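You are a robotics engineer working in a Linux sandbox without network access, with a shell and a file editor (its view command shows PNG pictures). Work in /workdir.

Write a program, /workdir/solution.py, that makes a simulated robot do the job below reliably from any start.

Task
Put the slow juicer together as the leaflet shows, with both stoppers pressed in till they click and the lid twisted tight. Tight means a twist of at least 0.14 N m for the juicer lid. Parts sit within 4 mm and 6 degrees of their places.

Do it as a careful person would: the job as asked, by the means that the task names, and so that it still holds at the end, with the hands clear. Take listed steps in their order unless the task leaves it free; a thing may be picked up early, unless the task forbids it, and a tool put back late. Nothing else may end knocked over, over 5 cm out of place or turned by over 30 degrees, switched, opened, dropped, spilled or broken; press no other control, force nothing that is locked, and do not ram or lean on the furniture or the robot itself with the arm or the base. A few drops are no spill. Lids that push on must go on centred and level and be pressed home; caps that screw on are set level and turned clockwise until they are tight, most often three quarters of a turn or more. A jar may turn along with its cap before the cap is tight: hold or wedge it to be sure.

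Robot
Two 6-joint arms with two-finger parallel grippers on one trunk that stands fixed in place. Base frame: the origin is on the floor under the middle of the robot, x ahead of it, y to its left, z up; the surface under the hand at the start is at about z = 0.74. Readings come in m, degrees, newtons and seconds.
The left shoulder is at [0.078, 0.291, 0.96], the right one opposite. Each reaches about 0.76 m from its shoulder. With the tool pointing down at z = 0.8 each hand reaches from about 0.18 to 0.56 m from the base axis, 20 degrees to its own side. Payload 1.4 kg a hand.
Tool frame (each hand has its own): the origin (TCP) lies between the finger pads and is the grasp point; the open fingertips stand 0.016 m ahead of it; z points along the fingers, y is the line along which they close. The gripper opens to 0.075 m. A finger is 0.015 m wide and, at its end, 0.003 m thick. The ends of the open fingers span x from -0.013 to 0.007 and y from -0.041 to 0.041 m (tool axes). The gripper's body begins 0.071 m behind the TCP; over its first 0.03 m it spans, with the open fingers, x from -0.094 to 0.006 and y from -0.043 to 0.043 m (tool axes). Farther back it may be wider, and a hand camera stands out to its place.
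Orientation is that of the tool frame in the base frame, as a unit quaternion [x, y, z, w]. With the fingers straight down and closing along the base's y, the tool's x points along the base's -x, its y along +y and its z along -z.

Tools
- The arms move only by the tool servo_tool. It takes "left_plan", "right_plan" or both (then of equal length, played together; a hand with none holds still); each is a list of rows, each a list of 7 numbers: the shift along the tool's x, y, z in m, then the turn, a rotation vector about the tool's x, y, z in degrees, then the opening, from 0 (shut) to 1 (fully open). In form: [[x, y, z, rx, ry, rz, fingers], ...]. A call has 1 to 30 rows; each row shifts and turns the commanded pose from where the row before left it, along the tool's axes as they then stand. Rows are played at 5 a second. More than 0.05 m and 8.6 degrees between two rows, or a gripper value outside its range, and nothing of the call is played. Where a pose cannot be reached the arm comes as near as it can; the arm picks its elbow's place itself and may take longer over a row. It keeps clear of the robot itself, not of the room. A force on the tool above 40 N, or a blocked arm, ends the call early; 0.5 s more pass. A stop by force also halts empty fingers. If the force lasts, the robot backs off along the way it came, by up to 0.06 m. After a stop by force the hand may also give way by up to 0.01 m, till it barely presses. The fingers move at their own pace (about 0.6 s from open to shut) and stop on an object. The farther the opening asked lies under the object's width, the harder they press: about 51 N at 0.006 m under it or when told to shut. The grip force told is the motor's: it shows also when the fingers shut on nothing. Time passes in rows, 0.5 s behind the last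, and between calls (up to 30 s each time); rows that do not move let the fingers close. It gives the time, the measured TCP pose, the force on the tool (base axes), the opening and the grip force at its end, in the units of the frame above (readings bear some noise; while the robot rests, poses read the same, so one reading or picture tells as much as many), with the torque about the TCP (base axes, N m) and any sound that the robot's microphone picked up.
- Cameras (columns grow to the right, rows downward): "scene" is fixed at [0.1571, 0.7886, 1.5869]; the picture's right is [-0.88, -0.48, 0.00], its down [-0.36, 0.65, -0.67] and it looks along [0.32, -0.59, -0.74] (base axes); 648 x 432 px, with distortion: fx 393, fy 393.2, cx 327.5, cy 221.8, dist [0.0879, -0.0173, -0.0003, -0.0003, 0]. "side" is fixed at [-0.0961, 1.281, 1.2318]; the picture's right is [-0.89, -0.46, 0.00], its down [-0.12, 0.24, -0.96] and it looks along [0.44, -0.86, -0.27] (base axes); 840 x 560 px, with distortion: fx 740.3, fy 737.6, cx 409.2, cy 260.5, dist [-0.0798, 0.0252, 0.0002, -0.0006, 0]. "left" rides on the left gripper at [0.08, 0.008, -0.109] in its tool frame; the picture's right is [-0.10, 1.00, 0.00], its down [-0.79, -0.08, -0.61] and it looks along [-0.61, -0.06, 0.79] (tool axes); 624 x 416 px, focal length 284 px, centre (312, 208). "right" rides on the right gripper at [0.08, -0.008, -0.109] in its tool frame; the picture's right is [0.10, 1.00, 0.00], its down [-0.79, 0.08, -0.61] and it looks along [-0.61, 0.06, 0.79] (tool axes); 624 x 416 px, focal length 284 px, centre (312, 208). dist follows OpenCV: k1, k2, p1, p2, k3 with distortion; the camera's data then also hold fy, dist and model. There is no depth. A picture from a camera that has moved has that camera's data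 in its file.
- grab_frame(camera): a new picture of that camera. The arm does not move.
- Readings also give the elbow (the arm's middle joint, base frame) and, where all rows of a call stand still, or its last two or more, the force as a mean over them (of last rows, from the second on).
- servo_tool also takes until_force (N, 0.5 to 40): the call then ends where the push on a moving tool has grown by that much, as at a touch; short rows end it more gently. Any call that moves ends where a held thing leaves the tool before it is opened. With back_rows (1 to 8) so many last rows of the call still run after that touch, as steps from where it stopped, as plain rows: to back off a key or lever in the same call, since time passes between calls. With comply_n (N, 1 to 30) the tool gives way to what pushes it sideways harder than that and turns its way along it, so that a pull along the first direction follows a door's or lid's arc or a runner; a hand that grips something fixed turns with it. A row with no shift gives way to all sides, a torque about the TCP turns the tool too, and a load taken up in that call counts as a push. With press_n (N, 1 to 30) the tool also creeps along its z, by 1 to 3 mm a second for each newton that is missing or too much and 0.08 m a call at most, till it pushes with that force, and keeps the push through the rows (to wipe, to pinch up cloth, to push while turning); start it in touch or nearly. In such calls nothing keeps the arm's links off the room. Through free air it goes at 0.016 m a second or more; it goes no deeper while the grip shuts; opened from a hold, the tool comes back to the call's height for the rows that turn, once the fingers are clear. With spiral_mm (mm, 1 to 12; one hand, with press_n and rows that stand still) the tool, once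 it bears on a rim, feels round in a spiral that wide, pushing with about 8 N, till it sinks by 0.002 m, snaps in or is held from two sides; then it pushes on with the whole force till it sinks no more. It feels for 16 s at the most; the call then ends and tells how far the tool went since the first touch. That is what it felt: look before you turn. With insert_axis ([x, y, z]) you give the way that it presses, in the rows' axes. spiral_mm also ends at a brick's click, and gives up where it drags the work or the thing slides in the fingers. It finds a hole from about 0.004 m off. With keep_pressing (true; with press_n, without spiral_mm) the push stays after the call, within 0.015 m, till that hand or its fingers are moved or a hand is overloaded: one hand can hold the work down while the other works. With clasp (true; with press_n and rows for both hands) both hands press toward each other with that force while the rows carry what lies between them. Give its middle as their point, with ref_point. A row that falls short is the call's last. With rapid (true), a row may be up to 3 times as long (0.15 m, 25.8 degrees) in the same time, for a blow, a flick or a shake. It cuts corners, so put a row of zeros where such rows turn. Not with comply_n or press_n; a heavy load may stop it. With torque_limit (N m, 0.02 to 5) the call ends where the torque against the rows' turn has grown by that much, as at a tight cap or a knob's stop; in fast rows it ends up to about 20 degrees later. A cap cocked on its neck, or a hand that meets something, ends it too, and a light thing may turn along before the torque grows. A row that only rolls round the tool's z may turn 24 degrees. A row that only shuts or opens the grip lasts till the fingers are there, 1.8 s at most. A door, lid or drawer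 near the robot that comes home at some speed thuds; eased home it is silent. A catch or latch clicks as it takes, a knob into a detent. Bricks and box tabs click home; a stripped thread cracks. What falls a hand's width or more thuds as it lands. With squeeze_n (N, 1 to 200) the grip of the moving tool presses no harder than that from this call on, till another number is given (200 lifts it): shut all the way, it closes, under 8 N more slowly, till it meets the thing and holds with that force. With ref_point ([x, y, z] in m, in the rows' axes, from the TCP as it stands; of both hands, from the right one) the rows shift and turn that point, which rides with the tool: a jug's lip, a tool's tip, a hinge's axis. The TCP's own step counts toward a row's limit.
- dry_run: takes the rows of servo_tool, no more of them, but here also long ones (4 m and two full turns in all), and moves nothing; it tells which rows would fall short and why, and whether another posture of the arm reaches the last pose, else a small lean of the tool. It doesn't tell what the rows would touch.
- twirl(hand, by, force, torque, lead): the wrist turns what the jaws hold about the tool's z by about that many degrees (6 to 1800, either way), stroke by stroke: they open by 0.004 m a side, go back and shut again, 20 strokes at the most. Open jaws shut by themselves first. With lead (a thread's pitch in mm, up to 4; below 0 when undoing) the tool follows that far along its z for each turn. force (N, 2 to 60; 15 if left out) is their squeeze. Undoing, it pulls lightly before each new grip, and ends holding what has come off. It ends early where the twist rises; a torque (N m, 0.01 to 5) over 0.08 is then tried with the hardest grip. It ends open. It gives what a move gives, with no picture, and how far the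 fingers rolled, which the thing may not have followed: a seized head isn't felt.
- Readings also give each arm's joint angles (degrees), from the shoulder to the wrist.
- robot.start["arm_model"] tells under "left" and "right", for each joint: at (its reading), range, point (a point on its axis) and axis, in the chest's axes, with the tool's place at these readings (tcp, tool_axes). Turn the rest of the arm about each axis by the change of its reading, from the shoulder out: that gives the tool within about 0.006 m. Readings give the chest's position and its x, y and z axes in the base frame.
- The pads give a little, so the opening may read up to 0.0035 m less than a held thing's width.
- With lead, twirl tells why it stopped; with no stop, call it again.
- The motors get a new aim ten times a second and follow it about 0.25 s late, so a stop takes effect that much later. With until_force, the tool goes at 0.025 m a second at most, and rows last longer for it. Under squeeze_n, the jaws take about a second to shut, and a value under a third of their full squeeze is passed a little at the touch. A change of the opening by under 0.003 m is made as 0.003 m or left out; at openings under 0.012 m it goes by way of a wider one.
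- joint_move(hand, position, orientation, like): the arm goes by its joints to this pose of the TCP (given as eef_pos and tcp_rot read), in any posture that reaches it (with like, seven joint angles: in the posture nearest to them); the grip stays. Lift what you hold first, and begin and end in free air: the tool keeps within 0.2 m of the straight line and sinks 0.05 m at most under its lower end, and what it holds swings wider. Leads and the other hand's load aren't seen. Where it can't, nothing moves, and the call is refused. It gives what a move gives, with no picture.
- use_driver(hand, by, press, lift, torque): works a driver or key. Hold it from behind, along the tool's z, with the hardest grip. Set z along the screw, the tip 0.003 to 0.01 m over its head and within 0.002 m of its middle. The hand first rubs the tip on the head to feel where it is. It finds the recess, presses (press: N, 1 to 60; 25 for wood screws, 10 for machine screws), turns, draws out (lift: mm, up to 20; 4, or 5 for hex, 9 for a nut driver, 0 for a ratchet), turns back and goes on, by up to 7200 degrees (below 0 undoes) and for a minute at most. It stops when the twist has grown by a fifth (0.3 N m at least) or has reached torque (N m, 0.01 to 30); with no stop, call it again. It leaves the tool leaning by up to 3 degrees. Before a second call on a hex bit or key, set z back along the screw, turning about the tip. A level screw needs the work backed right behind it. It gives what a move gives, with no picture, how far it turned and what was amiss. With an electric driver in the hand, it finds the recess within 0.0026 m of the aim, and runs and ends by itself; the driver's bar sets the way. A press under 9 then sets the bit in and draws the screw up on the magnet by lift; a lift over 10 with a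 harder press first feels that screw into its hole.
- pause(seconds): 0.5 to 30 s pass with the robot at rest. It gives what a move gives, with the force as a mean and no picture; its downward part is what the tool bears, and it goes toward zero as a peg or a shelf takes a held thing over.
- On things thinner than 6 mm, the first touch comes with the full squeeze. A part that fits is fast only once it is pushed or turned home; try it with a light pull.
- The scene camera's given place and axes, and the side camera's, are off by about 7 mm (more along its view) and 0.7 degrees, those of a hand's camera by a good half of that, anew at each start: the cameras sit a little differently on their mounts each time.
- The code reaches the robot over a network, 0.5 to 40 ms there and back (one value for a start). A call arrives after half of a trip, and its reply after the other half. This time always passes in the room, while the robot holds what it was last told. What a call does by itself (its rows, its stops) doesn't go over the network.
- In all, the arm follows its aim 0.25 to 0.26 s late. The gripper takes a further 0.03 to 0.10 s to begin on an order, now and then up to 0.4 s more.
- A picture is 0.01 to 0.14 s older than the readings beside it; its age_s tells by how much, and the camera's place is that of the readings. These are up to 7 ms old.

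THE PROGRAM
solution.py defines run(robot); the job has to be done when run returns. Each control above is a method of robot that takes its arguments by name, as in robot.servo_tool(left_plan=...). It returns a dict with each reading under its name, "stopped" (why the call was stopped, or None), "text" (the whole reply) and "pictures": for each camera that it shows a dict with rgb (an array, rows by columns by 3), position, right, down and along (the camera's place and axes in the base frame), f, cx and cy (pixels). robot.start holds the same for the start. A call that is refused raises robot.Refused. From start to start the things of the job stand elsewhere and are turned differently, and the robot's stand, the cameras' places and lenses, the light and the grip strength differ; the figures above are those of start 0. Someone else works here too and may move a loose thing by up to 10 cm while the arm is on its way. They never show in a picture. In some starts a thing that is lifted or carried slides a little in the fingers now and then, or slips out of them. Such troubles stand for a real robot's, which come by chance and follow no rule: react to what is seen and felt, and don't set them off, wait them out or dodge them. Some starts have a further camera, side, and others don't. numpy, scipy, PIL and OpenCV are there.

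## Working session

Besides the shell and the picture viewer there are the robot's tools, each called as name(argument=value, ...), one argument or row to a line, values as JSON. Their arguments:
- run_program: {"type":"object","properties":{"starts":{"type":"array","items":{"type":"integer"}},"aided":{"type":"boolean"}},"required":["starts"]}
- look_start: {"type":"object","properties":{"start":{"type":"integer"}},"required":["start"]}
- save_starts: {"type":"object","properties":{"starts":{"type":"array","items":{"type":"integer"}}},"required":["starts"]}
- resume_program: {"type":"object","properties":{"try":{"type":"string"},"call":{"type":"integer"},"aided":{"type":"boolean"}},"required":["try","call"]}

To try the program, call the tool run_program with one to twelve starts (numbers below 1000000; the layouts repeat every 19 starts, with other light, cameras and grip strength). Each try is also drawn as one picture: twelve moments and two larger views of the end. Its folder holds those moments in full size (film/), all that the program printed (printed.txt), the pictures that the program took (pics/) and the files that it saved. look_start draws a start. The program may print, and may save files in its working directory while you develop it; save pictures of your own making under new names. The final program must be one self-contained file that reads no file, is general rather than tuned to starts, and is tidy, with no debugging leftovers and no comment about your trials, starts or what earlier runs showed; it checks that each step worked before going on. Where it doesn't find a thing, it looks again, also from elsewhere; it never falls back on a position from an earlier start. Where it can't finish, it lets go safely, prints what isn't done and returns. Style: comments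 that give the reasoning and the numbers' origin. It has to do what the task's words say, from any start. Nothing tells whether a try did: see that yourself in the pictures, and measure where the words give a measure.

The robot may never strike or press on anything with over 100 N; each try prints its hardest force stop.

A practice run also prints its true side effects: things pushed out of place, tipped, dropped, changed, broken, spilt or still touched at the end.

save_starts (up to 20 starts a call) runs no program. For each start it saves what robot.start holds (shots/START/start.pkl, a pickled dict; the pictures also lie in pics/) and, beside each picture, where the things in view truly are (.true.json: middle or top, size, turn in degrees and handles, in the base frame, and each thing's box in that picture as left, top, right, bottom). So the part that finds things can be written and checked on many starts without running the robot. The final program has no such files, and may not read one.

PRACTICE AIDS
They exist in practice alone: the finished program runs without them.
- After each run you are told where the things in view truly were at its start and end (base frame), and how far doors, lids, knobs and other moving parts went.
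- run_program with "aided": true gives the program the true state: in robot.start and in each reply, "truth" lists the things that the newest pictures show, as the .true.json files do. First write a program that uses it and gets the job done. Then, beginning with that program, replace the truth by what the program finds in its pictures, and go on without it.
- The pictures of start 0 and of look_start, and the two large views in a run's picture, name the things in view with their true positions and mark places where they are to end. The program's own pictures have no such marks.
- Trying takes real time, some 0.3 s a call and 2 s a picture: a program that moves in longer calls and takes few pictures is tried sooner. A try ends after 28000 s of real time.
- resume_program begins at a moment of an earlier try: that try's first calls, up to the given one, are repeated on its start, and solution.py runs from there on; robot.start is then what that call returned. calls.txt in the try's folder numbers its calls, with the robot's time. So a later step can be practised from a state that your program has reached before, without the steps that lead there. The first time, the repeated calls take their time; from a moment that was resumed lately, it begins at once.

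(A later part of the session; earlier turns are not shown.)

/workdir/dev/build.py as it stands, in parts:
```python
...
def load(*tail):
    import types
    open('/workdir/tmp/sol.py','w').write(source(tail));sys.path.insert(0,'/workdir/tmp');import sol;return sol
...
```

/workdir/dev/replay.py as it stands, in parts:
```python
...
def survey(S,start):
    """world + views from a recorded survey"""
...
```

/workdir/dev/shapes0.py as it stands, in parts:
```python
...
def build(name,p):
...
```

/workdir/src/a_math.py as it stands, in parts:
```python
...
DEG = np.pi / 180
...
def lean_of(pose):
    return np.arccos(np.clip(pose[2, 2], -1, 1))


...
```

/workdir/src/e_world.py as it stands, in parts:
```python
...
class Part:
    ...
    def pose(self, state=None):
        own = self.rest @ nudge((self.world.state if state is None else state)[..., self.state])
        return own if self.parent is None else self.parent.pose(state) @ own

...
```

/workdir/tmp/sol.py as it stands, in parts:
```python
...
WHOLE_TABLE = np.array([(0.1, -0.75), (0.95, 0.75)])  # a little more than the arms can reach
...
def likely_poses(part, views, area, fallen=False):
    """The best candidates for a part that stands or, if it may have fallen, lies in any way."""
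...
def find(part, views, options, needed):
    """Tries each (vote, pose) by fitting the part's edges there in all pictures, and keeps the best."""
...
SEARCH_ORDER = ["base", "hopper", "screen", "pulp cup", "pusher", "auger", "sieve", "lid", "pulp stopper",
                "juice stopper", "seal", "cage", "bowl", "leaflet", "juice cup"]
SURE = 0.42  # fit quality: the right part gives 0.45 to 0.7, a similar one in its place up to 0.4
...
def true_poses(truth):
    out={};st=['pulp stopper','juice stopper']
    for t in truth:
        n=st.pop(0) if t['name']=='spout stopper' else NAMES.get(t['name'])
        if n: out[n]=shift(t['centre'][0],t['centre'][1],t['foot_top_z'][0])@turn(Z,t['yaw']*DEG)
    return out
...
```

```bash
cd /workdir; cat dev/build.py dev/aid.py dev/rec.py dev/trace.py dev/replay.py dev/t15.py dev/t4.py dev/calls.py dev/pics.py
```

```text
import sys,glob
def source(tail=None):
    s=''.join(open(f).read() for f in sorted(glob.glob('/workdir/src/?_*.py')))
    for t in (tail or []):
        if '@' in t:
            import pickle,zlib,base64
            r,n=t.split('@');d=pickle.load(open(f'/workdir/runs/{r}/log.pkl','rb'));n=int(n);m=d['marks'][n];m['call']=n
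            last=[e[2] for e in d['log'][:n] if 'left_eef_pos' in e[2]]
            m['start']={**d['start'],**(last[-1] if last else {}),'pictures':{k:None for k in d['start']['pictures']}};m['truth']=m['start'].get('truth')
            s+='\nMARK=%r\n'%base64.b64encode(zlib.compress(pickle.dumps(m)))
        else: s+='\n'+open(f'/workdir/dev/{t}.py').read()
    return s
def load(*tail):
    import types
    open('/workdir/tmp/sol.py','w').write(source(tail));sys.path.insert(0,'/workdir/tmp');import sol;return sol
if __name__=='__main__':
    open('/workdir/solution.py','w').write(source(sys.argv[1:]).rstrip()+'\n');print(len(source(sys.argv[1:]).splitlines()),'lines')
NAMES={'juicer base':'base','juice cup':'juice cup','pulp cup':'pulp cup','cup sieve':'sieve','juicer bowl':'bowl','shaft seal':'seal','wiper cage':'cage','juicing screen':'screen','auger':'auger','hopper':'hopper','pusher':'pusher','juicer lid':'lid'}
np.set_printoptions(precision=1,suppress=True,linewidth=220)
def true_poses(truth):
    out={};st=['pulp stopper','juice stopper']
    for t in truth:
        n=st.pop(0) if t['name']=='spout stopper' else NAMES.get(t['name'])
        if n: out[n]=shift(t['centre'][0],t['centre'][1],t['foot_top_z'][0])@turn(Z,t['yaw']*DEG)
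    return out
def draw_fits(rgb,fits,z=1.5):
    im=cv2.resize(rgb[:,:,::-1],None,fx=z,fy=z,interpolation=cv2.INTER_CUBIC)
    for f in fits:
        if not hasattr(f,'edges'): continue
        uv=f.edges.view.pixels(apply(f.pose,f.edges.points))
        for u,c,w in zip(uv,f.credit,f.edges.weights):
            cv2.circle(im,tuple(np.round(((u+.5)*z-.5)*4).astype(int).tolist()),3,(0,0,255) if c<.25 else (0,255,0) if w==1 else (255,255,0),-1,cv2.LINE_AA,2)
        cv2.putText(im,'%.2f'%f.quality,tuple((uv.mean(0)*z).astype(int).tolist()),0,.5,(0,255,255) if getattr(f,'good',1) else (255,0,255),1)
    return im
import pickle,time
class Rec:
    """records replies; gives the truth for printing"""
    def __init__(s,robot,say=print):
        s.Refused=getattr(robot,'Refused',KeyError);s.say=say;s.robot=robot;s.start=robot.start;s.log=[];s.truth=robot.start.get('truth');s.n=0;s.pic=0;s.marks={}
    def __getattr__(s,name):
        f=getattr(s.robot,name)
        def call(**k):
            r=f(**k);s.n+=1
            if r.get('pictures'): s.pic+=1
            if r.get('truth'): s.truth=r['truth']
            odd={a:b for a,b in r.items() if not a.startswith(('left_','right_')) and 'allow a turn' not in a and not a.startswith('stop') and a not in('taken','time','text','pictures','truth','stopped','chest position','chest axes')}
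            if odd or r.get('stopped'): s.say('   [%d]'%s.n,(r.get('stopped') or '')[:90],odd or '')
            c={a:b for a,b in r.items() if a!='pictures'}
            c['pictures']={n:{a:(cv2.imencode('.png',b)[1] if a=='rgb' else b) for a,b in p.items()} for n,p in r.get('pictures',{}).items()}
            s.log.append((name,k,c));return r
        return call
    def save(s,**more): pickle.dump(dict(start=s.start,log=s.log,marks=s.marks,**more),open('log.pkl','wb'))
def true_of(rec,part):
    ts=[t for t in rec.truth if NAMES.get(t['name'])==part.name or ('stopper' in part.name and 'stopper' in t['name'])]
    return min(ts,key=lambda t:norm(np.array(t['centre'])-part.pose()[:3,3])) if ts else None
def report(rec,part,tag='',fit=None,hand=None):
    b=part.world.base;s='%-9s [%d]'%(tag,rec.n)
    st=step_between(seat_of(part),part.pose()) if part.step else np.zeros(6)
    d=part.pose()[:3,3]-seat_of(part)[:3,3]
    s+=' est-seat %s lean %.1f'%(d*1000,lean_of(part.pose())/DEG) if norm(d[:2])<.03 else ''
    if rec.truth:
        t,tb=true_of(rec,part),true_of(rec,b)
        if t and tb:
            e=apply(part.pose(),[0,0,part.shape.height/2])-apply(b.pose(),[0,0,.0785])-(np.array(t['centre'])-tb['centre'])
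            s+=' err %s true foot %.0f tilt %s yaw %s'%(e*1000,(t['foot_top_z'][0]-TABLE)*1000,t['tilt'],t['yaw'])
    if fit is not None: s+=' q %.2f n %d jar %.0f'%(fit.quality,fit.support,getattr(fit,'jar',-1))
    if hand: s+=' gap %.1f F %s'%(hand.gap*1000,hand.force.round(0))
    print(s)

def mark(rec,W):
    nm=lambda p:p and p.name
    rec.marks[rec.n]=dict(state=W.state.copy(),cov=W.covariance.copy(),table=W.table,
        parts={n:dict({k:v for k,v in vars(p).items() if k not in('world','shape','step','parent')},parent=nm(p.parent)) for n,p in W.parts.items()},
        arms={a.name:dict(aim=a.aim,opening=a.opening,q_seen=a.q_seen,load=nm(a.load)) for a in W.arms})
def restore(rec):
    import base64,zlib
    m=pickle.loads(zlib.decompress(base64.b64decode(MARK)));rec.n=m['call'];rec.log=[('x',{},{'pictures':{}})]*rec.n
    rec.start=dict(m['start'],**{k:v for k,v in rec.start.items() if k!='pictures'});rec.truth=rec.truth or m['truth']
    W=World(rec);W.table=m['table'];W.state=m['state'];W.covariance=m['cov'];by={**W.parts,**{a.name:a for a in W.arms},None:None}
    for n,d in m['parts'].items(): vars(W.parts[n]).update(d,parent=by[d['parent']])
    for a in W.arms: d=m['arms'][a.name];vars(a).update(d,load=by[d['load']])
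    return W
# development tail: records everything and prints a compact trace
import traceback
REC=None;OUT=[]
def say(*a): OUT.append(' '.join(str(x) for x in a))
def terr(part):
    if not REC.truth or part.name=='leaflet': return ''
    t,tb=true_of(REC,part),true_of(REC,part.world.base)
    if not(t and tb): return ''
    e=apply(part.pose(),[0,0,part.shape.height/2])-apply(part.world.base.pose(),[0,0,.0785])-(np.array(t['centre'])-tb['centre'])
    return ' err%s foot%.0f tilt%s'%(np.round(e*1000).astype(int),(t['foot_top_z'][0]-TABLE)*1000,t['tilt'])
def where(part):
    if not part.step: return terr(part)
    d=offset_of(part)
    return (' off%s lean%.0f'%(d*1000,lean_of(part.pose())/DEG) if norm(d[:2])<.03 else ' at%s'%np.round((part.pose()[:3,3]-[0,0,TABLE])*1000))+terr(part)
def spy(name,after=None,before=None):
    f=globals()[name]
    def g(*a,**k):
        if before: before(*a,**k)
        try: r=f(*a,**k)
        except Trouble as e:
            if not getattr(e,'told',0): say('  !!',REC.n,name,type(e).__name__,e);e.told=1
            raise
        if after: after(r,*a,*k.values())
        return r
    globals()[name]=g
    for k_,v in FINISH.items():
        if v is f: FINISH[k_]=g
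_fit=World.fit_part
def fit_part(s,view,part,loose=0,shaded=False):
    f=_fit(s,view,part,loose,shaded);part.last='q%.2f n%d j%.0f L%d%s'%(f.quality,f.support,getattr(f,'jar',-1),loose,'S'*shaded);return f
World.fit_part=fit_part
spy('plan_carry',lambda c,p:say('==',REC.n,p.name,c.hand.name,'tilt%.0f cost%.1f'%(np.arccos(-c.grip.tool[2,2])/DEG,c.cost),'' if c.spot is None else 'via %s'%(c.spot[:2,3]*1000)))
spy('confirm',lambda r,h,p:say('    look',REC.n,p.last,where(p),'gap%.1f'%(h.gap*1000)))
spy('confirm_held',lambda r,h,p:say('    held',REC.n,p.last,where(p),'gap%.1f'%(h.gap*1000)))
spy('descend',lambda r,p,c,rest:say('  descend',REC.n,r,'aside',np.array(c.aside)*1000,'F',c.hand.force.round(0)))
spy('relocate',lambda r,p,dropped:say('  relocated',REC.n,p.name,where(p)))
spy('seek',lambda r,p,*a:say('  sought',REC.n,p.name,where(p),'lean%.0f'%(lean_of(p.pose())/DEG)))
spy('move',lambda r,p:say('  moved',REC.n,p.name,p.done))
spy('assemble',None,lambda p:mark(REC,p.world))
for n_ in('push_seal_home','click_stopper','key_auger','tighten_lid'): spy(n_,lambda r,p,c:say('  finished',REC.n,r,where(p),'F',c.hand.force.round(0),'T',c.hand.torque*10))
for n_ in('take','bring','let_go','survey','plan_way_out'): spy(n_)
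_run=run
def brief():
    """one line for the console"""
    s=[]
    for l in OUT:
        w=l.split()
        if w[0]=='!!': s.append('[%s %s]'%(w[1],' '.join(w[4:])[:60]))
        elif w[0]=='descend' and w[2]=='False': s.append('x')
        elif w[0]=='moved': s.append(''.join(x[:3] for x in w[2:-1])+('' if w[-1]=='True' else '?'))
        elif w[0] in('sought','CRASH'): s.append('<%s>'%' '.join(w[:4]))
    return ' '.join(s)
def run(robot):
    global REC
    REC=Rec(robot,say);t0=time.time()
    try:
        if 'MARK' in globals(): resumed(restore(REC))
        else: _run(REC)
    except Trouble as e: say('END',e)
    except Exception: say('CRASH',traceback.format_exc()[-900:]);print(OUT[-1][-500:])
    REC.save();open('trace.txt','w').write('\n'.join(OUT)+'\n')
    print(brief());print('calls',REC.n,'real %.0f cpu %.0f'%(time.time()-t0,time.process_time()))
def resumed(W):
    for n in STEPS:
        if not W.parts[n].done: assemble(W.parts[n])
import sys,pickle,glob,cv2,numpy as np
sys.path.insert(0,'/workdir/dev');sys.path.insert(0,'/workdir')
class Fake:
    def __init__(s,start): s.start=start
def survey(S,start):
    """world + views from a recorded survey"""
    d=pickle.load(open(glob.glob(f'/workdir/runs/01[78]_start{start}/log.pkl')[0],'rb'))
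    W=S.World(Fake(d['start']));views=[];truth={}
    for h in W.arms:
        W.fit_fingers(W.view(h.name,d['start']['pictures'][h.name]))
    for t in d['start']['truth']: truth[(t['name'],tuple(t['centre']))]=t
    for n,k,r in d['log']:
        if 'left_eef_pos' in r:
            for h in W.arms: h.read(r)
        for t in r.get('truth') or []: truth[(t['name'],tuple(t['centre']))]=t
        for c,p in r['pictures'].items():
            p=dict(p,rgb=cv2.imdecode(p['rgb'],1));v=W.view(c,p);v.rgb=p['rgb'];views.append(v)
    return W,views,list(truth.values())
class Replay:
    """plays a recorded try back from a mark, whatever the program asks"""
    def __init__(s,d,n): s.d=d;s.n=n;s.start=d['start']
    def __getattr__(s,name):
        def call(**k):
            nm,kk,r=s.d['log'][s.n];s.n+=1
            assert nm==name,(s.n,nm,name)
            return dict(r,pictures={c:dict(p,rgb=cv2.imdecode(p['rgb'],1)) for c,p in r['pictures'].items()})
        return call
def at_call(S,run,call):
    """the world at the last mark before this call, with the arms read at the call; and that call's view"""
    d=pickle.load(open(f'/workdir/runs/{run}/log.pkl','rb'));n=max(k for k in d['marks'] if k<call);m=d['marks'][n]
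    W=S.World(Fake(d['start']));W.table=m['table'];W.state=m['state'];W.covariance=m['cov'];by={**W.parts,**{a.name:a for a in W.arms},None:None}
    for k,x in m['parts'].items(): vars(W.parts[k]).update(x,parent=by[x['parent']])
    for a in W.arms: x=m['arms'][a.name];vars(a).update(x,load=by[x['load']])
    last=[e[2] for e in d['log'][:call] if 'left_eef_pos' in e[2]][-1]
    for a in W.arms: a.read(last)
    v=None
    for c,p in d['log'][call-1][2]['pictures'].items():
        p=dict(p,rgb=cv2.imdecode(p['rgb'],1));v=W.view(c,p);v.rgb=p['rgb']
    return W,v,d
from replay import *
import build,time,resource;S=build.load('aid');from sol import *
rss=lambda:resource.getrusage(0).ru_maxrss//1024
W,views,truth=survey_=__import__('replay').survey(S,22);print('views',rss())
for n in SEARCH_ORDER:
    t=time.process_time();r=find(W.parts[n],views,WHOLE_TABLE,SURE);print(n,r,rss(),'%.1f'%(time.process_time()-t),end='; ')
from replay import *
import build,time;S=build.load('aid');from sol import *
import truthlib
def world_for(i):
    d=pickle.load(open(glob.glob(f'/workdir/runs/01[78]_start{i+19}/log.pkl')[0],'rb'))
    W=World(Fake(d['start']));truth={(t['name'],tuple(t['centre'])):t for r in [d['start']]+[e[2] for e in d['log']] for t in r.get('truth') or []};truth=list(truth.values())
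    for n,T in true_poses(truth).items(): W.parts[n].put(T,STANDING)
    for t in truth:
        if 'leaflet' in t['name']: W.parts['leaflet'].put(shift(*t['centre'][:2],TABLE)@turn(Z,t['yaw']*DEG)@shift(y=-.098)@SHAPES['leaflet'].stance,STANDING)
    for h in W.arms: h.q=h.joints_for(tool_at(.22,.5*h.side,1.02,30*DEG*h.side,15*DEG))[0]
    W.table=footprint(np.vstack([apply(p.pose(),p.shape.skin) for p in W.known_parts() if p.step]))
    return W
def tilt(c): return np.arccos(-c.grip.tool[2,2])/DEG
if __name__=='__main__':
  for i in map(int,sys.argv[1:]):
    W=world_for(i);t0=time.time();line=''
    for n in STEPS:
        p=W.parts[n];line+=' '+n.replace(' ','')[:7]+':'
        for k in range(3):
            c=plan_carry(p)
            if not np.isfinite(c.cost): line+='XXX';break
            line+='%s%.0f/%.0f'%(c.hand.name[0],tilt(c),c.cost)
            if c.spot is None: break
            line+='>';p.put(c.goal(p),STANDING)
        p.put(seat_of(p),STANDING)
    print(i,'%.0fs'%(time.time()-t0),line,flush=True)
import sys,pickle,numpy as np
np.set_printoptions(precision=1,suppress=True,linewidth=200)
d=pickle.load(open(f'runs/{sys.argv[1]}/log.pkl','rb'));a,b=int(sys.argv[2]),int(sys.argv[3]);names=sys.argv[4:]
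for i,(n,k,r) in enumerate(d['log'],1):
    if a<=i<=b:
        s='%d %s'%(i,n[:5])
        for h in('left','right'):
            if h+'_plan' in k: s+=' %s%d pos%s gap%.1f/%.0fN F%s Tz%.2f'%(h[0],len(k[h+'_plan']),(np.array(r[h+'_eef_pos'])-[0,0,.74])*1000,r[h+'_finger_gap']*1000,r[h+'_finger_force'],np.round(r[h+'_wrist_force']).astype(int),r[h+'_ft_torque'][2])
        for t in r.get('truth') or []:
            if any(x in t['name'] for x in names): s+=' | %s %s %.0f/%s y%.0f'%(t['name'][-5:],(np.array(t['centre'][:2])*1000).astype(int),(t['foot_top_z'][0]-.74)*1000,t['tilt'],t['yaw'])
        print(s,r.get('heard') or '',(r.get('stopped') or '')[15:60])
import sys,pickle,cv2,numpy as np;sys.path.insert(0,'dev')
from view import *
d=pickle.load(open(f'runs/{sys.argv[1]}/log.pkl','rb'));ims=[]
crop=eval(sys.argv[4]) if len(sys.argv)>4 else (0,624,0,416,1)
for i,(n,k,r) in enumerate(d['log'],1):
    if r['pictures'] and i in eval(sys.argv[2]):
        for c,p in r['pictures'].items():
            im=cv2.imdecode(p['rgb'],1)[:,:,::-1]
            if c in('left','right'): im=im[crop[2]:crop[3],crop[0]:crop[1]][::-1,::-1]
            ims.append(lab(cv2.resize(im,None,fx=crop[4],fy=crop[4],interpolation=cv2.INTER_CUBIC),f'{i} {c}'))
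grid(ims,int(sys.argv[3]),'tmp/a.png');print(len(ims))
```

```bash
cd /workdir/dev; cat > t15.py <<'E'
from replay import *
import build,time,resource;S=build.load('aid');from sol import *
rss=lambda:resource.getrusage(0).ru_maxrss//1024
W,views,truth=survey_=__import__('replay').survey(S,22);print('views',rss())
T=true_poses(truth)
for n in SEARCH_ORDER:
    p=W.parts[n];t=time.process_time();r=find(p,views,likely_poses(p,views,WHOLE_TABLE),SURE);print(n,r,rss(),'%.1f'%(time.process_time()-t),((p.pose()-T[n])[:3,3]*1000 if n in T else ''),end='; ')
print()
for n in ['pulp cup','pusher','seal','hopper','bowl','cage','auger','lid','screen','sieve','pulp stopper','juice cup']:
    p=W.parts[n];last=p.pose();p.known=False;t=time.process_time()
    area=last[:2,3]+[[-.16],[.16]]
    o=likely_poses(p,views,area,True);t1=time.process_time()-t
    r=find(p,views,o,SURE);print(n,len(p.shape.falls),len(o),r,'%.1f %.1f'%(t1,time.process_time()-t),(p.pose()-last)[:3,3]*1000,'%.0f'%(lean_of(p.pose())/DEG),rss())
E
OMP_NUM_THREADS=1 timeout 500 python3 t15.py
```

```text
views 206
base True 251 2.6 [-6.5 -1.1 -0. ]; hopper True 284 1.2 [-7.6 -3.8 -0. ]; screen True 293 1.4 [-7.8  2.5 -0.1]; pulp cup True 355 1.5 [-7.9  3.  -0. ]; pusher True 355 1.5 [-7.5 -2.3  0. ]; auger True 355 1.5 [-9.2  0.2 -0. ]; sieve True 355 1.5 [-8.7  0.5 -0. ]; lid True 355 1.1 [-8.5 -1.3 -0. ]; pulp stopper True 355 1.8 [ -96.7 -264.8    0. ]; juice stopper True 355 1.7 [ 78.  264.9  -0. ]; seal True 355 1.5 [-8.9  1.5 -0. ]; cage True 355 2.8 [-8.6  1.7  0.1]; bowl True 355 2.8 [-7.4  2.  -0.1]; leaflet True 355 5.1 ; juice cup True 355 1.8 [-8.7 -1.7  0. ]; 
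pulp cup 2 3 True 2.9 3.2 [-0.  -0.1  0. ] 0 355
pusher 4 8 True 5.7 7.3 [-0. -0. -0.] 0 355
seal 2 3 True 3.0 3.4 [-0.  0.  0.] 0 355
hopper 2 3 True 2.8 3.4 [-0.1  0.   0. ] 0 355
bowl 4 1 True 9.4 10.1 [-0.1 -0.1  0. ] 0 355
cage 6 2 True 14.9 15.8 [ 0.1  0.1 -0. ] 0 355
auger 2 3 True 2.8 3.3 [ 0. -0.  0.] 0 355
lid 2 1 True 2.9 3.2 [-0. -0.  0.] 0 355
screen 2 5 True 2.8 4.0 [ 0.1 -0.1  0. ] 0 355
sieve 3 2 True 4.9 5.2 [ 0. -0.  0.] 0 355
pulp stopper 4 5 True 5.9 6.6 [-0.  0.  0.] 0 355
juice cup 2 2 True 3.0 3.3 [ 0.  0. -0.] 0 355
```

```bash
cd /workdir; python3 dev/build.py aid rec trace
```

```text
1929 lines
```

run_program(
  starts=[38,40,43,52],
  aided=true,
)

```text
start 38: the program ran to its end; ended at 703 s after 524 calls; force stops 0; side effects: none; picture: runs/027_start38/film.png
truly, at the start (base frame, m): juicer base middle [0.589, 0.145, 0.818], turned -80.0 degrees; juice cup middle [0.389, -0.37, 0.783], turned 37.0 degrees; pulp cup middle [0.348, 0.374, 0.783], turned 19.0 degrees; cup sieve middle [0.416, 0.01, 0.752], turned -77.0 degrees; juicer bowl middle [0.642, 0.453, 0.769], turned -129.0 degrees; shaft seal middle [0.369, -0.072, 0.744], turned -175.0 degrees; wiper cage middle [0.454, 0.376, 0.773], turned -88.0 degrees; juicing screen middle [0.441, 0.55, 0.779], turned 132.0 degrees; auger middle [0.385, 0.232, 0.784], turned -171.0 degrees; hopper middle [0.531, -0.33, 0.762], turned -109.0 degrees; pusher middle [0.494, -0.144, 0.788], turned 0.0 degrees; spout stopper middle [0.431, 0.075, 0.75], turned -13.0 degrees; spout stopper middle [0.328, 0.063, 0.75], turned -126.0 degrees; juicer lid middle [0.62, -0.164, 0.792], turned -167.0 degrees
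truly, at the end (base frame, m): juicer base middle [0.589, 0.145, 0.818], turned -80.0 degrees; juice cup middle [0.606, 0.048, 0.795], turned 84.0 degrees; pulp cup middle [0.572, 0.241, 0.795], turned -41.0 degrees; cup sieve middle [0.606, 0.047, 0.836], turned -78.0 degrees; juicer bowl middle [0.589, 0.146, 0.894], turned -81.0 degrees; shaft seal middle [0.588, 0.145, 0.877], turned -135.0 degrees; wiper cage middle [0.59, 0.145, 0.902], turned -82.0 degrees; juicing screen middle [0.589, 0.145, 0.908], turned 80.0 degrees; auger middle [0.586, 0.146, 0.925], turned 160.0 degrees; hopper middle [0.588, 0.146, 1.027], turned -47.0 degrees; pusher middle [0.589, 0.145, 1.019], turned 20.0 degrees; spout stopper middle [0.577, 0.225, 0.896], turned 15.0 degrees; spout stopper middle [0.602, 0.067, 0.896], turned -149.0 degrees; juicer lid middle [0.589, 0.146, 0.967], turned 30.0 degrees
pulcup juicup sie bow sea cag scr aug pulsto x x x x x x juisto x x lid hop? hop pus
calls 524 real 1049 cpu 100

start 40: the program ran to its end; ended at 745 s after 528 calls; force stops 0; side effects: none; picture: runs/027_start40/film.png
truly, at the start (base frame, m): juicer base middle [0.427, -0.013, 0.818], turned 178.0 degrees; juice cup middle [0.338, -0.319, 0.783], turned -7.0 degrees; pulp cup middle [0.233, 0.068, 0.783], turned -161.0 degrees; cup sieve middle [0.394, -0.155, 0.752], turned 126.0 degrees; juicer bowl middle [0.57, 0.186, 0.769], turned 164.0 degrees; shaft seal middle [0.232, -0.115, 0.744], turned 64.0 degrees; wiper cage middle [0.371, 0.178, 0.773], turned -109.0 degrees; juicing screen middle [0.257, 0.319, 0.779], turned 79.0 degrees; auger middle [0.222, -0.224, 0.784], turned -154.0 degrees; hopper middle [0.415, -0.494, 0.762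], turned 29.0 degrees; pusher middle [0.529, -0.512, 0.788], turned 108.0 degrees; spout stopper middle [0.289, -0.456, 0.75], turned 8.0 degrees; spout stopper middle [0.24, -0.374, 0.75], turned 159.0 degrees; juicer lid middle [0.456, -0.285, 0.792], turned -169.0 degrees
truly, at the end (base frame, m): juicer base middle [0.427, -0.013, 0.818], turned 178.0 degrees; juice cup middle [0.331, -0.008, 0.795], turned 21.0 degrees; pulp cup middle [0.524, -0.017, 0.795], turned -143.0 degrees; cup sieve middle [0.331, -0.008, 0.836], turned 144.0 degrees; juicer bowl middle [0.427, -0.013, 0.894], turned 177.0 degrees; wiper cage middle [0.426, -0.013, 0.902], turned 177.0 degrees; juicing screen middle [0.426, -0.012, 0.908], turned 80.0 degrees; auger middle [0.427, -0.012, 0.921], turned -118.0 degrees; hopper middle [0.427, -0.013, 1.027], turned 95.0 degrees; pusher middle [0.427, -0.012, 1.019], turned 166.0 degrees; spout stopper middle [0.347, -0.008, 0.896], turned 86.0 degrees; spout stopper middle [0.507, -0.017, 0.896], turned -144.0 degrees; juicer lid middle [0.427, -0.013, 0.967], turned 59.0 degrees
<sought 38 juice cup> pulcup juicup sie bow sea? sea cag scr aug pulsto? pulsto juisto [378 the lid isn't where it was] <sought 422 lid at[> lid hop pus
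calls 528 real 998 cpu 140

start 43: the program ran to its end; ended at 749 s after 524 calls; force stops 0; side effects: none; picture: runs/027_start43/film.png
truly, at the start (base frame, m): juicer base middle [0.49, 0.11, 0.818], turned 1.0 degrees; juice cup middle [0.311, -0.396, 0.783], turned 150.0 degrees; pulp cup middle [0.204, 0.214, 0.783], turned -94.0 degrees; cup sieve middle [0.27, 0.073, 0.752], turned -157.0 degrees; juicer bowl middle [0.554, 0.325, 0.769], turned 171.0 degrees; shaft seal middle [0.2, -0.026, 0.744], turned 122.0 degrees; wiper cage middle [0.304, 0.252, 0.773], turned -89.0 degrees; juicing screen middle [0.242, 0.396, 0.779], turned -152.0 degrees; auger middle [0.274, -0.27, 0.784], turned 81.0 degrees; hopper middle [0.512, -0.36, 0.762], turned -1.0 degrees; pusher middle [0.53, -0.256, 0.788], turned 153.0 degrees; spout stopper middle [0.314, 0.161, 0.75], turned -65.0 degrees; spout stopper middle [0.401, 0.002, 0.75], turned 139.0 degrees; juicer lid middle [0.453, -0.114, 0.792], turned -4.0 degrees
truly, at the end (base frame, m): juicer base middle [0.49, 0.11, 0.818], turned 0.0 degrees; juice cup middle [0.588, 0.111, 0.795], turned -110.0 degrees; pulp cup middle [0.392, 0.108, 0.795], turned 136.0 degrees; cup sieve middle [0.589, 0.11, 0.836], turned -106.0 degrees; juicer bowl middle [0.489, 0.111, 0.894], turned 0.0 degrees; wiper cage middle [0.489, 0.111, 0.902], turned 169.0 degrees; juicing screen middle [0.489, 0.111, 0.908], turned 120.0 degrees; auger middle [0.488, 0.111, 0.924], turned 120.0 degrees; hopper middle [0.489, 0.111, 1.027], turned 47.0 degrees; pusher middle [0.489, 0.111, 1.019], turned -176.0 degrees; spout stopper middle [0.569, 0.111, 0.896], turned -26.0 degrees; spout stopper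 middle [0.409, 0.111, 0.896], turned 147.0 degrees; juicer lid middle [0.489, 0.111, 0.967], turned -155.0 degrees
<sought 38 seal at[192.> pulcup juicup? juicup sie bow? bow sea? sea cag scr aug pulsto juisto lid hop pus
calls 524 real 1000 cpu 133

start 52: the program ran to its end; ended at 658 s after 479 calls; force stops 0; side effects: none; picture: runs/027_start52/film.png
truly, at the start (base frame, m): juicer base middle [0.471, 0.059, 0.818], turned -86.0 degrees; juice cup middle [0.349, -0.299, 0.783], turned 127.0 degrees; pulp cup middle [0.234, 0.154, 0.783], turned 73.0 degrees; cup sieve middle [0.318, -0.031, 0.752], turned 171.0 degrees; juicer bowl middle [0.694, 0.221, 0.769], turned 48.0 degrees; shaft seal middle [0.45, -0.119, 0.744], turned 96.0 degrees; wiper cage middle [0.377, 0.28, 0.773], turned -72.0 degrees; juicing screen middle [0.423, 0.473, 0.779], turned -110.0 degrees; auger middle [0.397, -0.2, 0.784], turned -20.0 degrees; hopper middle [0.556, -0.367, 0.762], turned -18.0 degrees; pusher middle [0.299, -0.181, 0.788], turned -103.0 degrees; spout stopper middle [0.339, -0.124, 0.75], turned -73.0 degrees; spout stopper middle [0.422, -0.273, 0.75], turned -126.0 degrees; juicer lid middle [0.567, -0.202, 0.792], turned 99.0 degrees
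truly, at the end (base frame, m): juicer base middle [0.471, 0.059, 0.818], turned -86.0 degrees; juice cup middle [0.479, -0.038, 0.795], turned -168.0 degrees; pulp cup middle [0.464, 0.156, 0.795], turned 18.0 degrees; cup sieve middle [0.48, -0.037, 0.836], turned 165.0 degrees; juicer bowl middle [0.472, 0.061, 0.894], turned -87.0 degrees; shaft seal middle [0.471, 0.059, 0.874], turned 89.0 degrees; wiper cage middle [0.471, 0.061, 0.902], turned -88.0 degrees; juicing screen middle [0.47, 0.06, 0.908], turned -165.0 degrees; auger middle [0.472, 0.06, 0.922], turned -21.0 degrees; hopper middle [0.472, 0.062, 1.027], turned 34.0 degrees; pusher middle [0.472, 0.061, 1.019], turned -68.0 degrees; spout stopper middle [0.476, -0.019, 0.896], turned -59.0 degrees; spout stopper middle [0.467, 0.141, 0.896], turned -142.0 degrees; juicer lid middle [0.472, 0.061, 0.967], turned -67.0 degrees
pulcup juicup sie bow sea cag scr aug x x x pulsto x x x juisto lid hop pus
calls 479 real 915 cpu 93
```

```bash
cd /workdir; cat runs/027_start38/trace.txt | cut -c1-170 | awk '/== .* seal/{p=1} p'; cat runs/027_start38/printed.txt | tail -5; ls runs/027_start38
```

```text
== 144 seal left tilt30 cost3.2 
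    look 146 q0.74 n61 j2 L1  at[368. -71.   0.] err[-1  0 -1] foot0 tilt0 gap42.5
    look 148 q0.75 n67 j1 L1  at[368. -71.   0.] err[-1  0 -1] foot0 tilt0 gap42.5
    look 151 q0.68 n66 j1 L1  at[368. -71.   0.] err[-1  0 -1] foot0 tilt0 gap42.5
    held 155 q0.55 n37 j2 L1  at[368. -71.  38.] err[-2  0 -1] foot38 tilt0 gap25.4
    held 157 q0.53 n36 j2 L1  off[ 3.7 -0.  72.3] lean0 err[ 1  0 -1] foot202 tilt0 gap25.4
    held 160 q0.54 n36 j1 L1  off[ 0.1  0.9 35.8] lean0 err[ 1  0 -1] foot165 tilt0 gap25.4
    held 164 q0.44 n40 j0 L1  off[ 0.4  0.5 23.8] lean0 err[ 2 -1 -2] foot154 tilt1 gap25.4
  descend 164 True aside [0. 0.] F [1. 0. 3.]
  finished 171 True  off[ -5.2   3.1 -10.2] lean2 err[ -5   3 -11] foot129 tilt0 F [-2. -1. 22.] T [-1.5 -3.3  0.8]
    look 175 q0.43 n52 j23 L1  off[-2.2  0.4  0.7] lean2 err[-2  0  0] foot129 tilt0 gap34.0
  moved 175 seal True
== 175 cage left tilt35 cost2.6 
    look 177 q0.71 n475 j1 L1  at[455. 379.  -0.] err[ 0  2 -1] foot0 tilt0 gap22.0
    look 179 q0.65 n490 j1 L1  at[455. 379.  -0.] err[ 0  2 -1] foot0 tilt0 gap22.0
    look 182 q0.62 n527 j1 L1  at[455. 379.  -0.] err[ 0  2 -1] foot0 tilt0 gap22.0
    held 186 q0.65 n518 j1 L1  at[453. 378.  39.] err[ 0  2 -1] foot38 tilt1 gap4.3
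    held 188 q0.57 n383 j0 L1  off[ 0.1 -3.  71.9] lean1 err[ 1  0 -1] foot201 tilt0 gap4.3
    held 191 q0.58 n397 j1 L1  off[-1.2 -0.9 60.4] lean0 err[ 0  0 -1] foot189 tilt0 gap4.3
    held 203 q0.51 n454 j1 L1  off[-0.1  1.4 -0.4] lean0 err[ 0  0 -1] foot129 tilt0 gap4.3
  descend 203 True aside [0. 0.] F [ 3. -1.  4.]
    look 207 q0.67 n421 j0 L1  off[-0.5  1.3 -0.3] lean0 err[ 0 -1 -1] foot129 tilt0 gap14.2
  moved 207 cage True
== 207 screen left tilt40 cost3.2 
    look 209 q0.75 n202 j1 L1  at[443. 553.  -0.] err[ 2  3 -1] foot0 tilt0 gap21.2
    look 211 q0.73 n241 j1 L1  at[443. 553.  -0.] err[ 2  3 -1] foot0 tilt0 gap21.2
    look 214 q0.67 n272 j0 L1  at[443. 553.  -0.] err[ 2  3 -1] foot0 tilt0 gap21.2
    held 218 q0.67 n265 j3 L1  at[440. 555.  38.] err[ 2  4 -1] foot37 tilt1 gap2.9
    held 220 q0.76 n262 j1 L1  off[-2.5 -1.4 81.7] lean0 err[ 1  1 -1] foot211 tilt0 gap2.9
    held 223 q0.69 n197 j2 L1  off[-0.9  0.4 35.8] lean0 err[ 1  0 -1] foot165 tilt0 gap2.9
    held 232 q0.54 n173 j1 L1  off[ 0.6  1.2 -0.7] lean0 err[ 1  0 -1] foot129 tilt1 gap2.9
  descend 232 True aside [0. 0.] F [-1. -0.  1.]
    look 236 q0.61 n166 j0 L1  off[ 0.5  1.8 -0.2] lean0 err[ 0  0 -1] foot129 tilt0 gap13.9
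  moved 236 screen True
== 236 auger left tilt50 cost3.8 
    look 238 q0.52 n38 j1 L1  at[386. 234.  -0.] err[ 0  1 -1] foot0 tilt0 gap35.8
    look 240 q0.48 n56 j3 L1  at[386. 234.  -0.] err[ 0  1 -1] foot0 tilt0 gap35.8
    look 243 q0.41 n71 j1 L1  at[385. 234.  -0.] err[ 0  1 -1] foot0 tilt0 gap35.8
    held 248 q0.64 n46 j0 L1  at[380. 236.  36.] err[-1  1 -1] foot35 tilt1 gap17.3
    held 250 q0.45 n45 j1 L1  off[-2.6  2.4 83.6] lean1 err[ 0  0 -1] foot221 tilt1 gap17.3
    held 253 q0.63 n11 j1 L1  off[-1.   2.1 28.1] lean1 err[ 0  0 -1] foot165 tilt1 gap17.3
    held 259 q0.69 n11 j0 L1  off[-0.1  0.3 14.9] lean1 err[ 0  0 -2] foot152 tilt1 gap17.3
  descend 259 True aside [0. 0.] F [-1.  1.  3.]
    held 266 q0.64 n7 j0 L1  off[-0.2 -1.3 -0.2] lean1 err[ 1 -1 -2] foot137 tilt1 gap17.3
  descend 266 True aside [0 0] F [ 0. -0. -1.]
  finished 267 True  off[-1.7 -0.9 -3. ] lean1 err[-1 -1 -3] foot136 tilt1 F [ 2. -1.  5.] T [-1.3 -1.3  0.2]
    look 271 q0.68 n38 j1 L1  off[-1.3 -0.3 -1.1] lean1 err[ 0  0 -2] foot137 tilt0 gap27.2
  moved 271 auger True
== 271 pulp stopper left tilt30 cost1.0 
    look 273 q0.80 n56 j2 L1  at[431.  76.  -0.] err[-1  0 -1] foot0 tilt0 gap41.2
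    look 275 q0.71 n65 j2 L1  at[431.  76.  -0.] err[-1  0 -1] foot0 tilt0 gap41.2
    look 278 q0.57 n71 j3 L1  at[431.  76.  -0.] err[-1  0 -1] foot0 tilt0 gap41.2
    held 282 q0.55 n34 j2 L1  at[430.  76.  37.] err[ 0  0 -2] foot37 tilt0 gap22.0
    held 284 q0.47 n34 j1 L1  off[ 0.6  0.7 21.8] lean0 err[ 3  1 -2] foot169 tilt1 gap22.0
    held 287 q0.46 n34 j1 L1  off[ 0.1  0.5 12.6] lean0 err[ 2  1 -2] foot160 tilt2 gap22.0
    held 292 q0.53 n28 j1 L1  off[1.1 0.7 0.6] lean0 err[ 2  1 -2] foot148 tilt2 gap22.7
  descend 292 True aside [0. 0.] F [-2. -0. -0.]
   [293]  {'heard': 'snap'}
  finished 293 True  off[-0.3 -4.2 -3.9] lean1 err[ 1 -4 -5] foot146 tilt0 F [ 0.  3. 12.] T [2.4 1.4 0.7]
  moved 296 pulp stopper True
== 296 juice stopper right tilt50 cost1.4 
    look 299 q0.46 n57 j1 L1  at[327.  64.  -0.] err[-2  0 -1] foot0 tilt0 gap41.0
    look 301 q0.39 n60 j1 L1  at[327.  64.  -0.] err[-2  0 -1] foot0 tilt0 gap41.0
    look 304 q0.75 n59 j1 L0S  at[327.  64.  -0.] err[-2  0 -1] foot0 tilt0 gap41.0
    held 309 q0.39 n38 j0 L1  at[326.  64.  38.] err[-1  1 -1] foot38 tilt0 gap22.0
    held 311 q0.48 n30 j3 L1  off[-0.5  0.8 20.3] lean0 err[ 0 -1 -1] foot166 tilt0 gap22.5
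    held 314 q0.48 n32 j3 L1  off[-0.2 -2.2 13.9] lean1 err[-1 -1 -1] foot160 tilt0 gap22.7
    held 318 q0.34 n33 j2 L3  off[2.4 0.5 6.1] lean1 err[-1 -1  0] foot152 tilt2 gap22.7
  descend 318 False aside [0. 0.] F [2. 2. 4.]
    held 321 q0.46 n32 j2 L1  off[ 1.4 -0.2 11.3] lean0 err[-2 -1  0] foot157 tilt1 gap22.7
    held 325 q0.43 n21 j1 L1  off[ 0.4 -0.3  4.3] lean0 err[-2 -2  0] foot150 tilt2 gap22.7
  descend 325 False aside [0. 0.] F [1. 0. 3.]
    held 328 q0.50 n32 j1 L1  off[ 2.7  0.  14.9] lean1 err[-2 -2 -1] foot160 tilt2 gap22.7
    held 331 q0.43 n22 j1 L1  off[ 0.7 -0.8  4.9] lean0 err[-1 -1 -1] foot151 tilt1 gap22.7
  descend 331 False aside [1.8 0. ] F [-5. -4.  4.]
    held 334 q0.40 n33 j1 L1  off[ 0.  -0.4  9.3] lean0 err[-2 -1  1] foot154 tilt1 gap22.7
    held 338 q0.42 n22 j0 L1  off[-0.5  0.1  4.6] lean1 err[-3 -1  0] foot150 tilt2 gap22.7
  descend 338 False aside [-1.5  1.1] F [ 2. -0.  5.]
    held 341 q0.41 n33 j1 L1  off[-1.8 -1.5  9.7] lean0 err[-2 -3  0] foot155 tilt2 gap22.7
    held 345 q0.42 n22 j0 L1  off[ 0.1 -0.8  4.7] lean0 err[-2 -2 -1] foot150 tilt2 gap22.7
  descend 345 False aside [ 0.6 -1.7] F [-1. -2.  7.]
    held 348 q0.52 n33 j1 L1  off[ 1.6  0.8 11.8] lean0 err[-2 -2  0] foot157 tilt2 gap22.7
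    held 352 q0.37 n33 j1 L1  off[3.6 2.5 7.1] lean1 err[-3 -2  0] foot152 tilt3 gap22.7
  descend 352 False aside [0.6 1.7] F [0. 1. 5.]
    held 355 q0.38 n33 j0 L1  off[-2.5 -1.7  6.7] lean0 err[-3 -2  0] foot152 tilt2 gap22.7
    held 361 q0.42 n17 j1 L1  off[-1.2 -1.   1.7] lean0 err[-2 -2  0] foot147 tilt2 gap22.7
  descend 361 True aside [-1.5 -1.1] F [ 0. -1.  4.]
   [362]  {'heard': 'snap'}
  finished 362 True  off[-5.3  1.9 -4. ] lean0 err[-6  0 -4] foot146 tilt0 F [ 0. -5. 11.] T [-0.7  0.4 -0.3]
  moved 365 juice stopper True
== 365 lid left tilt65 cost3.9 
    look 369 q0.52 n157 j2 L1  at[ 620. -164.   -0.] err[-1 -1 -1] foot0 tilt0 gap59.9
    look 371 q0.43 n274 j2 L1  at[ 620. -164.   -0.] err[-1 -1 -1] foot0 tilt0 gap59.9
    look 374 q0.42 n410 j1 L1  at[ 620. -164.   -0.] err[-1 -1 -1] foot0 tilt0 gap59.9
    held 378 q0.52 n402 j1 L1  at[ 616. -161.   31.] err[0 0 0] foot28 tilt1 gap41.2
    held 380 q0.53 n401 j0 L1  off[-5.   1.2 60.9] lean1 err[ 1  1 -1] foot235 tilt1 gap41.2
    held 383 q0.55 n326 j0 L1  off[-2.5 -0.3 25.5] lean1 err[ 1  0 -1] foot200 tilt1 gap41.2
    held 389 q0.55 n213 j9 L1  off[ 4.2 -1.9 11.5] lean1 err[ 2  0 -1] foot187 tilt0 gap41.2
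  descend 389 False aside [0. 0.] F [-0. -0.  3.]
    held 392 q0.53 n239 j7 L1  off[-1.1 -0.  15.6] lean0 err[ 2  0 -1] foot189 tilt1 gap41.2
    held 397 q0.54 n215 j3 L1  off[0.  0.  6.8] lean0 err[ 1  0 -1] foot181 tilt1 gap41.2
  descend 397 False aside [0. 0.] F [ 1. -0.  1.]
    held 400 q0.53 n220 j4 L1  off[ 0.8  0.2 13.7] lean0 err[ 1  1 -1] foot187 tilt1 gap41.2
    held 404 q0.53 n195 j1 L1  off[1.5 1.3 4.1] lean0 err[ 1  1 -1] foot179 tilt0 gap41.2
  descend 404 True aside [1.8 0. ] F [-2.  1.  0.]
  finished 436 True  off[ 0. -0.  0.] lean0 err[ 6 -5 -4] foot172 tilt5 F [ 4. -5. -0.] T [-0.9 -1.2  5.6]
  moved 439 lid True
== 439 hopper right tilt25 cost5.6 via [400. -80.]
    look 442 q0.74 n143 j2 L1  at[ 530. -331.   -0.] err[-2 -1 -1] foot0 tilt0 gap21.2
    look 444 q0.70 n157 j1 L1  at[ 530. -331.   -0.] err[-2 -1 -1] foot0 tilt0 gap21.2
    look 447 q0.65 n167 j2 L1  at[ 530. -331.   -0.] err[-2 -1 -1] foot0 tilt0 gap21.2
    held 452 q0.75 n148 j1 L1  at[ 527. -330.   37.] err[-2 -1 -1] foot37 tilt0 gap3.1
    held 454 q0.73 n149 j0 L1  at[399. -83.  36.] err[-2 -1 -1] foot35 tilt0 gap3.1
    held 457 q0.64 n149 j0 L1  at[400. -81.   9.] err[-2 -1 -1] foot9 tilt0 gap3.1
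    held 461 q0.58 n149 j0 L1  at[400. -80.  -0.] err[-2  0 -1] foot0 tilt0 gap3.1
  descend 461 True aside [0. 0.] F [-3. -2.  4.]
    look 465 q0.68 n152 j1 L1  at[401. -79.   0.] err[-2 -1 -1] foot0 tilt0 gap14.0
  moved 465 hopper False
== 465 hopper left tilt45 cost2.5 
    look 468 q0.55 n187 j1 L1  at[401. -79.   0.] err[-2  0 -1] foot0 tilt0 gap22.5
    look 470 q0.52 n211 j2 L1  at[401. -79.  -0.] err[-2  0 -1] foot0 tilt0 gap22.5
    look 473 q0.48 n208 j1 L1  at[401. -78.  -0.] err[-1  0 -1] foot0 tilt0 gap22.5
    held 477 q0.58 n203 j2 L1  at[400. -76.  40.] err[-2  0 -1] foot37 tilt2 gap2.9
    held 479 q0.65 n207 j0 L1  off[-3.5 -0.2 29.7] lean1 err[-1  1 -1] foot295 tilt1 gap2.9
    held 482 q0.65 n207 j0 L1  off[-2.  -1.2 19.4] lean1 err[ 1  1 -2] foot284 tilt0 gap2.9
    held 488 q0.66 n208 j1 L1  off[ 0.8 -0.3 -0.5] lean0 err[ 1  1 -2] foot265 tilt0 gap2.9
  descend 488 True aside [0. 0.] F [ 3. -1.  3.]
    look 492 q0.64 n187 j0 L1  off[ 0.7 -0.1 -0.1] lean0 err[ 0  2 -1] foot265 tilt0 gap13.9
  moved 492 hopper True
== 492 pusher left tilt60 cost1.8 
    look 494 q0.78 n115 j1 L1  at[ 493. -144.    0.] err[-1  0 -1] foot0 tilt0 gap41.9
    look 496 q0.78 n125 j5 L1  at[ 493. -144.    0.] err[-1  0 -1] foot0 tilt0 gap41.9
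    look 499 q0.69 n165 j2 L1  at[ 493. -144.    0.] err[-1  0 -1] foot0 tilt0 gap41.9
    held 503 q0.69 n142 j1 L1  at[ 492. -142.   37.] err[ 0 -1 -1] foot36 tilt1 gap22.9
    held 505 q0.67 n142 j0 L1  off[-1.   1.3 94.2] lean0 err[ 2  0 -1] foot325 tilt0 gap22.9
    held 508 q0.64 n108 j1 L1  off[-1.1  0.7 55.9] lean1 err[ 2  0 -1] foot286 tilt1 gap22.9
    held 519 q0.46 n56 j5 L1  off[ 1.2 -0.5  1.1] lean0 err[ 2  0 -1] foot231 tilt1 gap22.9
  descend 519 True aside [0. 0.] F [ 3.  0. -0.]
    look 523 q0.55 n41 j0 L1  off[ 1.1 -0.6  0.4] lean0 err[ 1  1 -1] foot231 tilt0 gap33.8
  moved 523 pusher True
pulcup juicup sie bow sea cag scr aug pulsto x x x x x x juisto x x lid hop? hop pus
calls 524 real 1049 cpu 100
calls.txt
film
film.png
log.pkl
pics
printed.txt
solution.py
trace.txt
```

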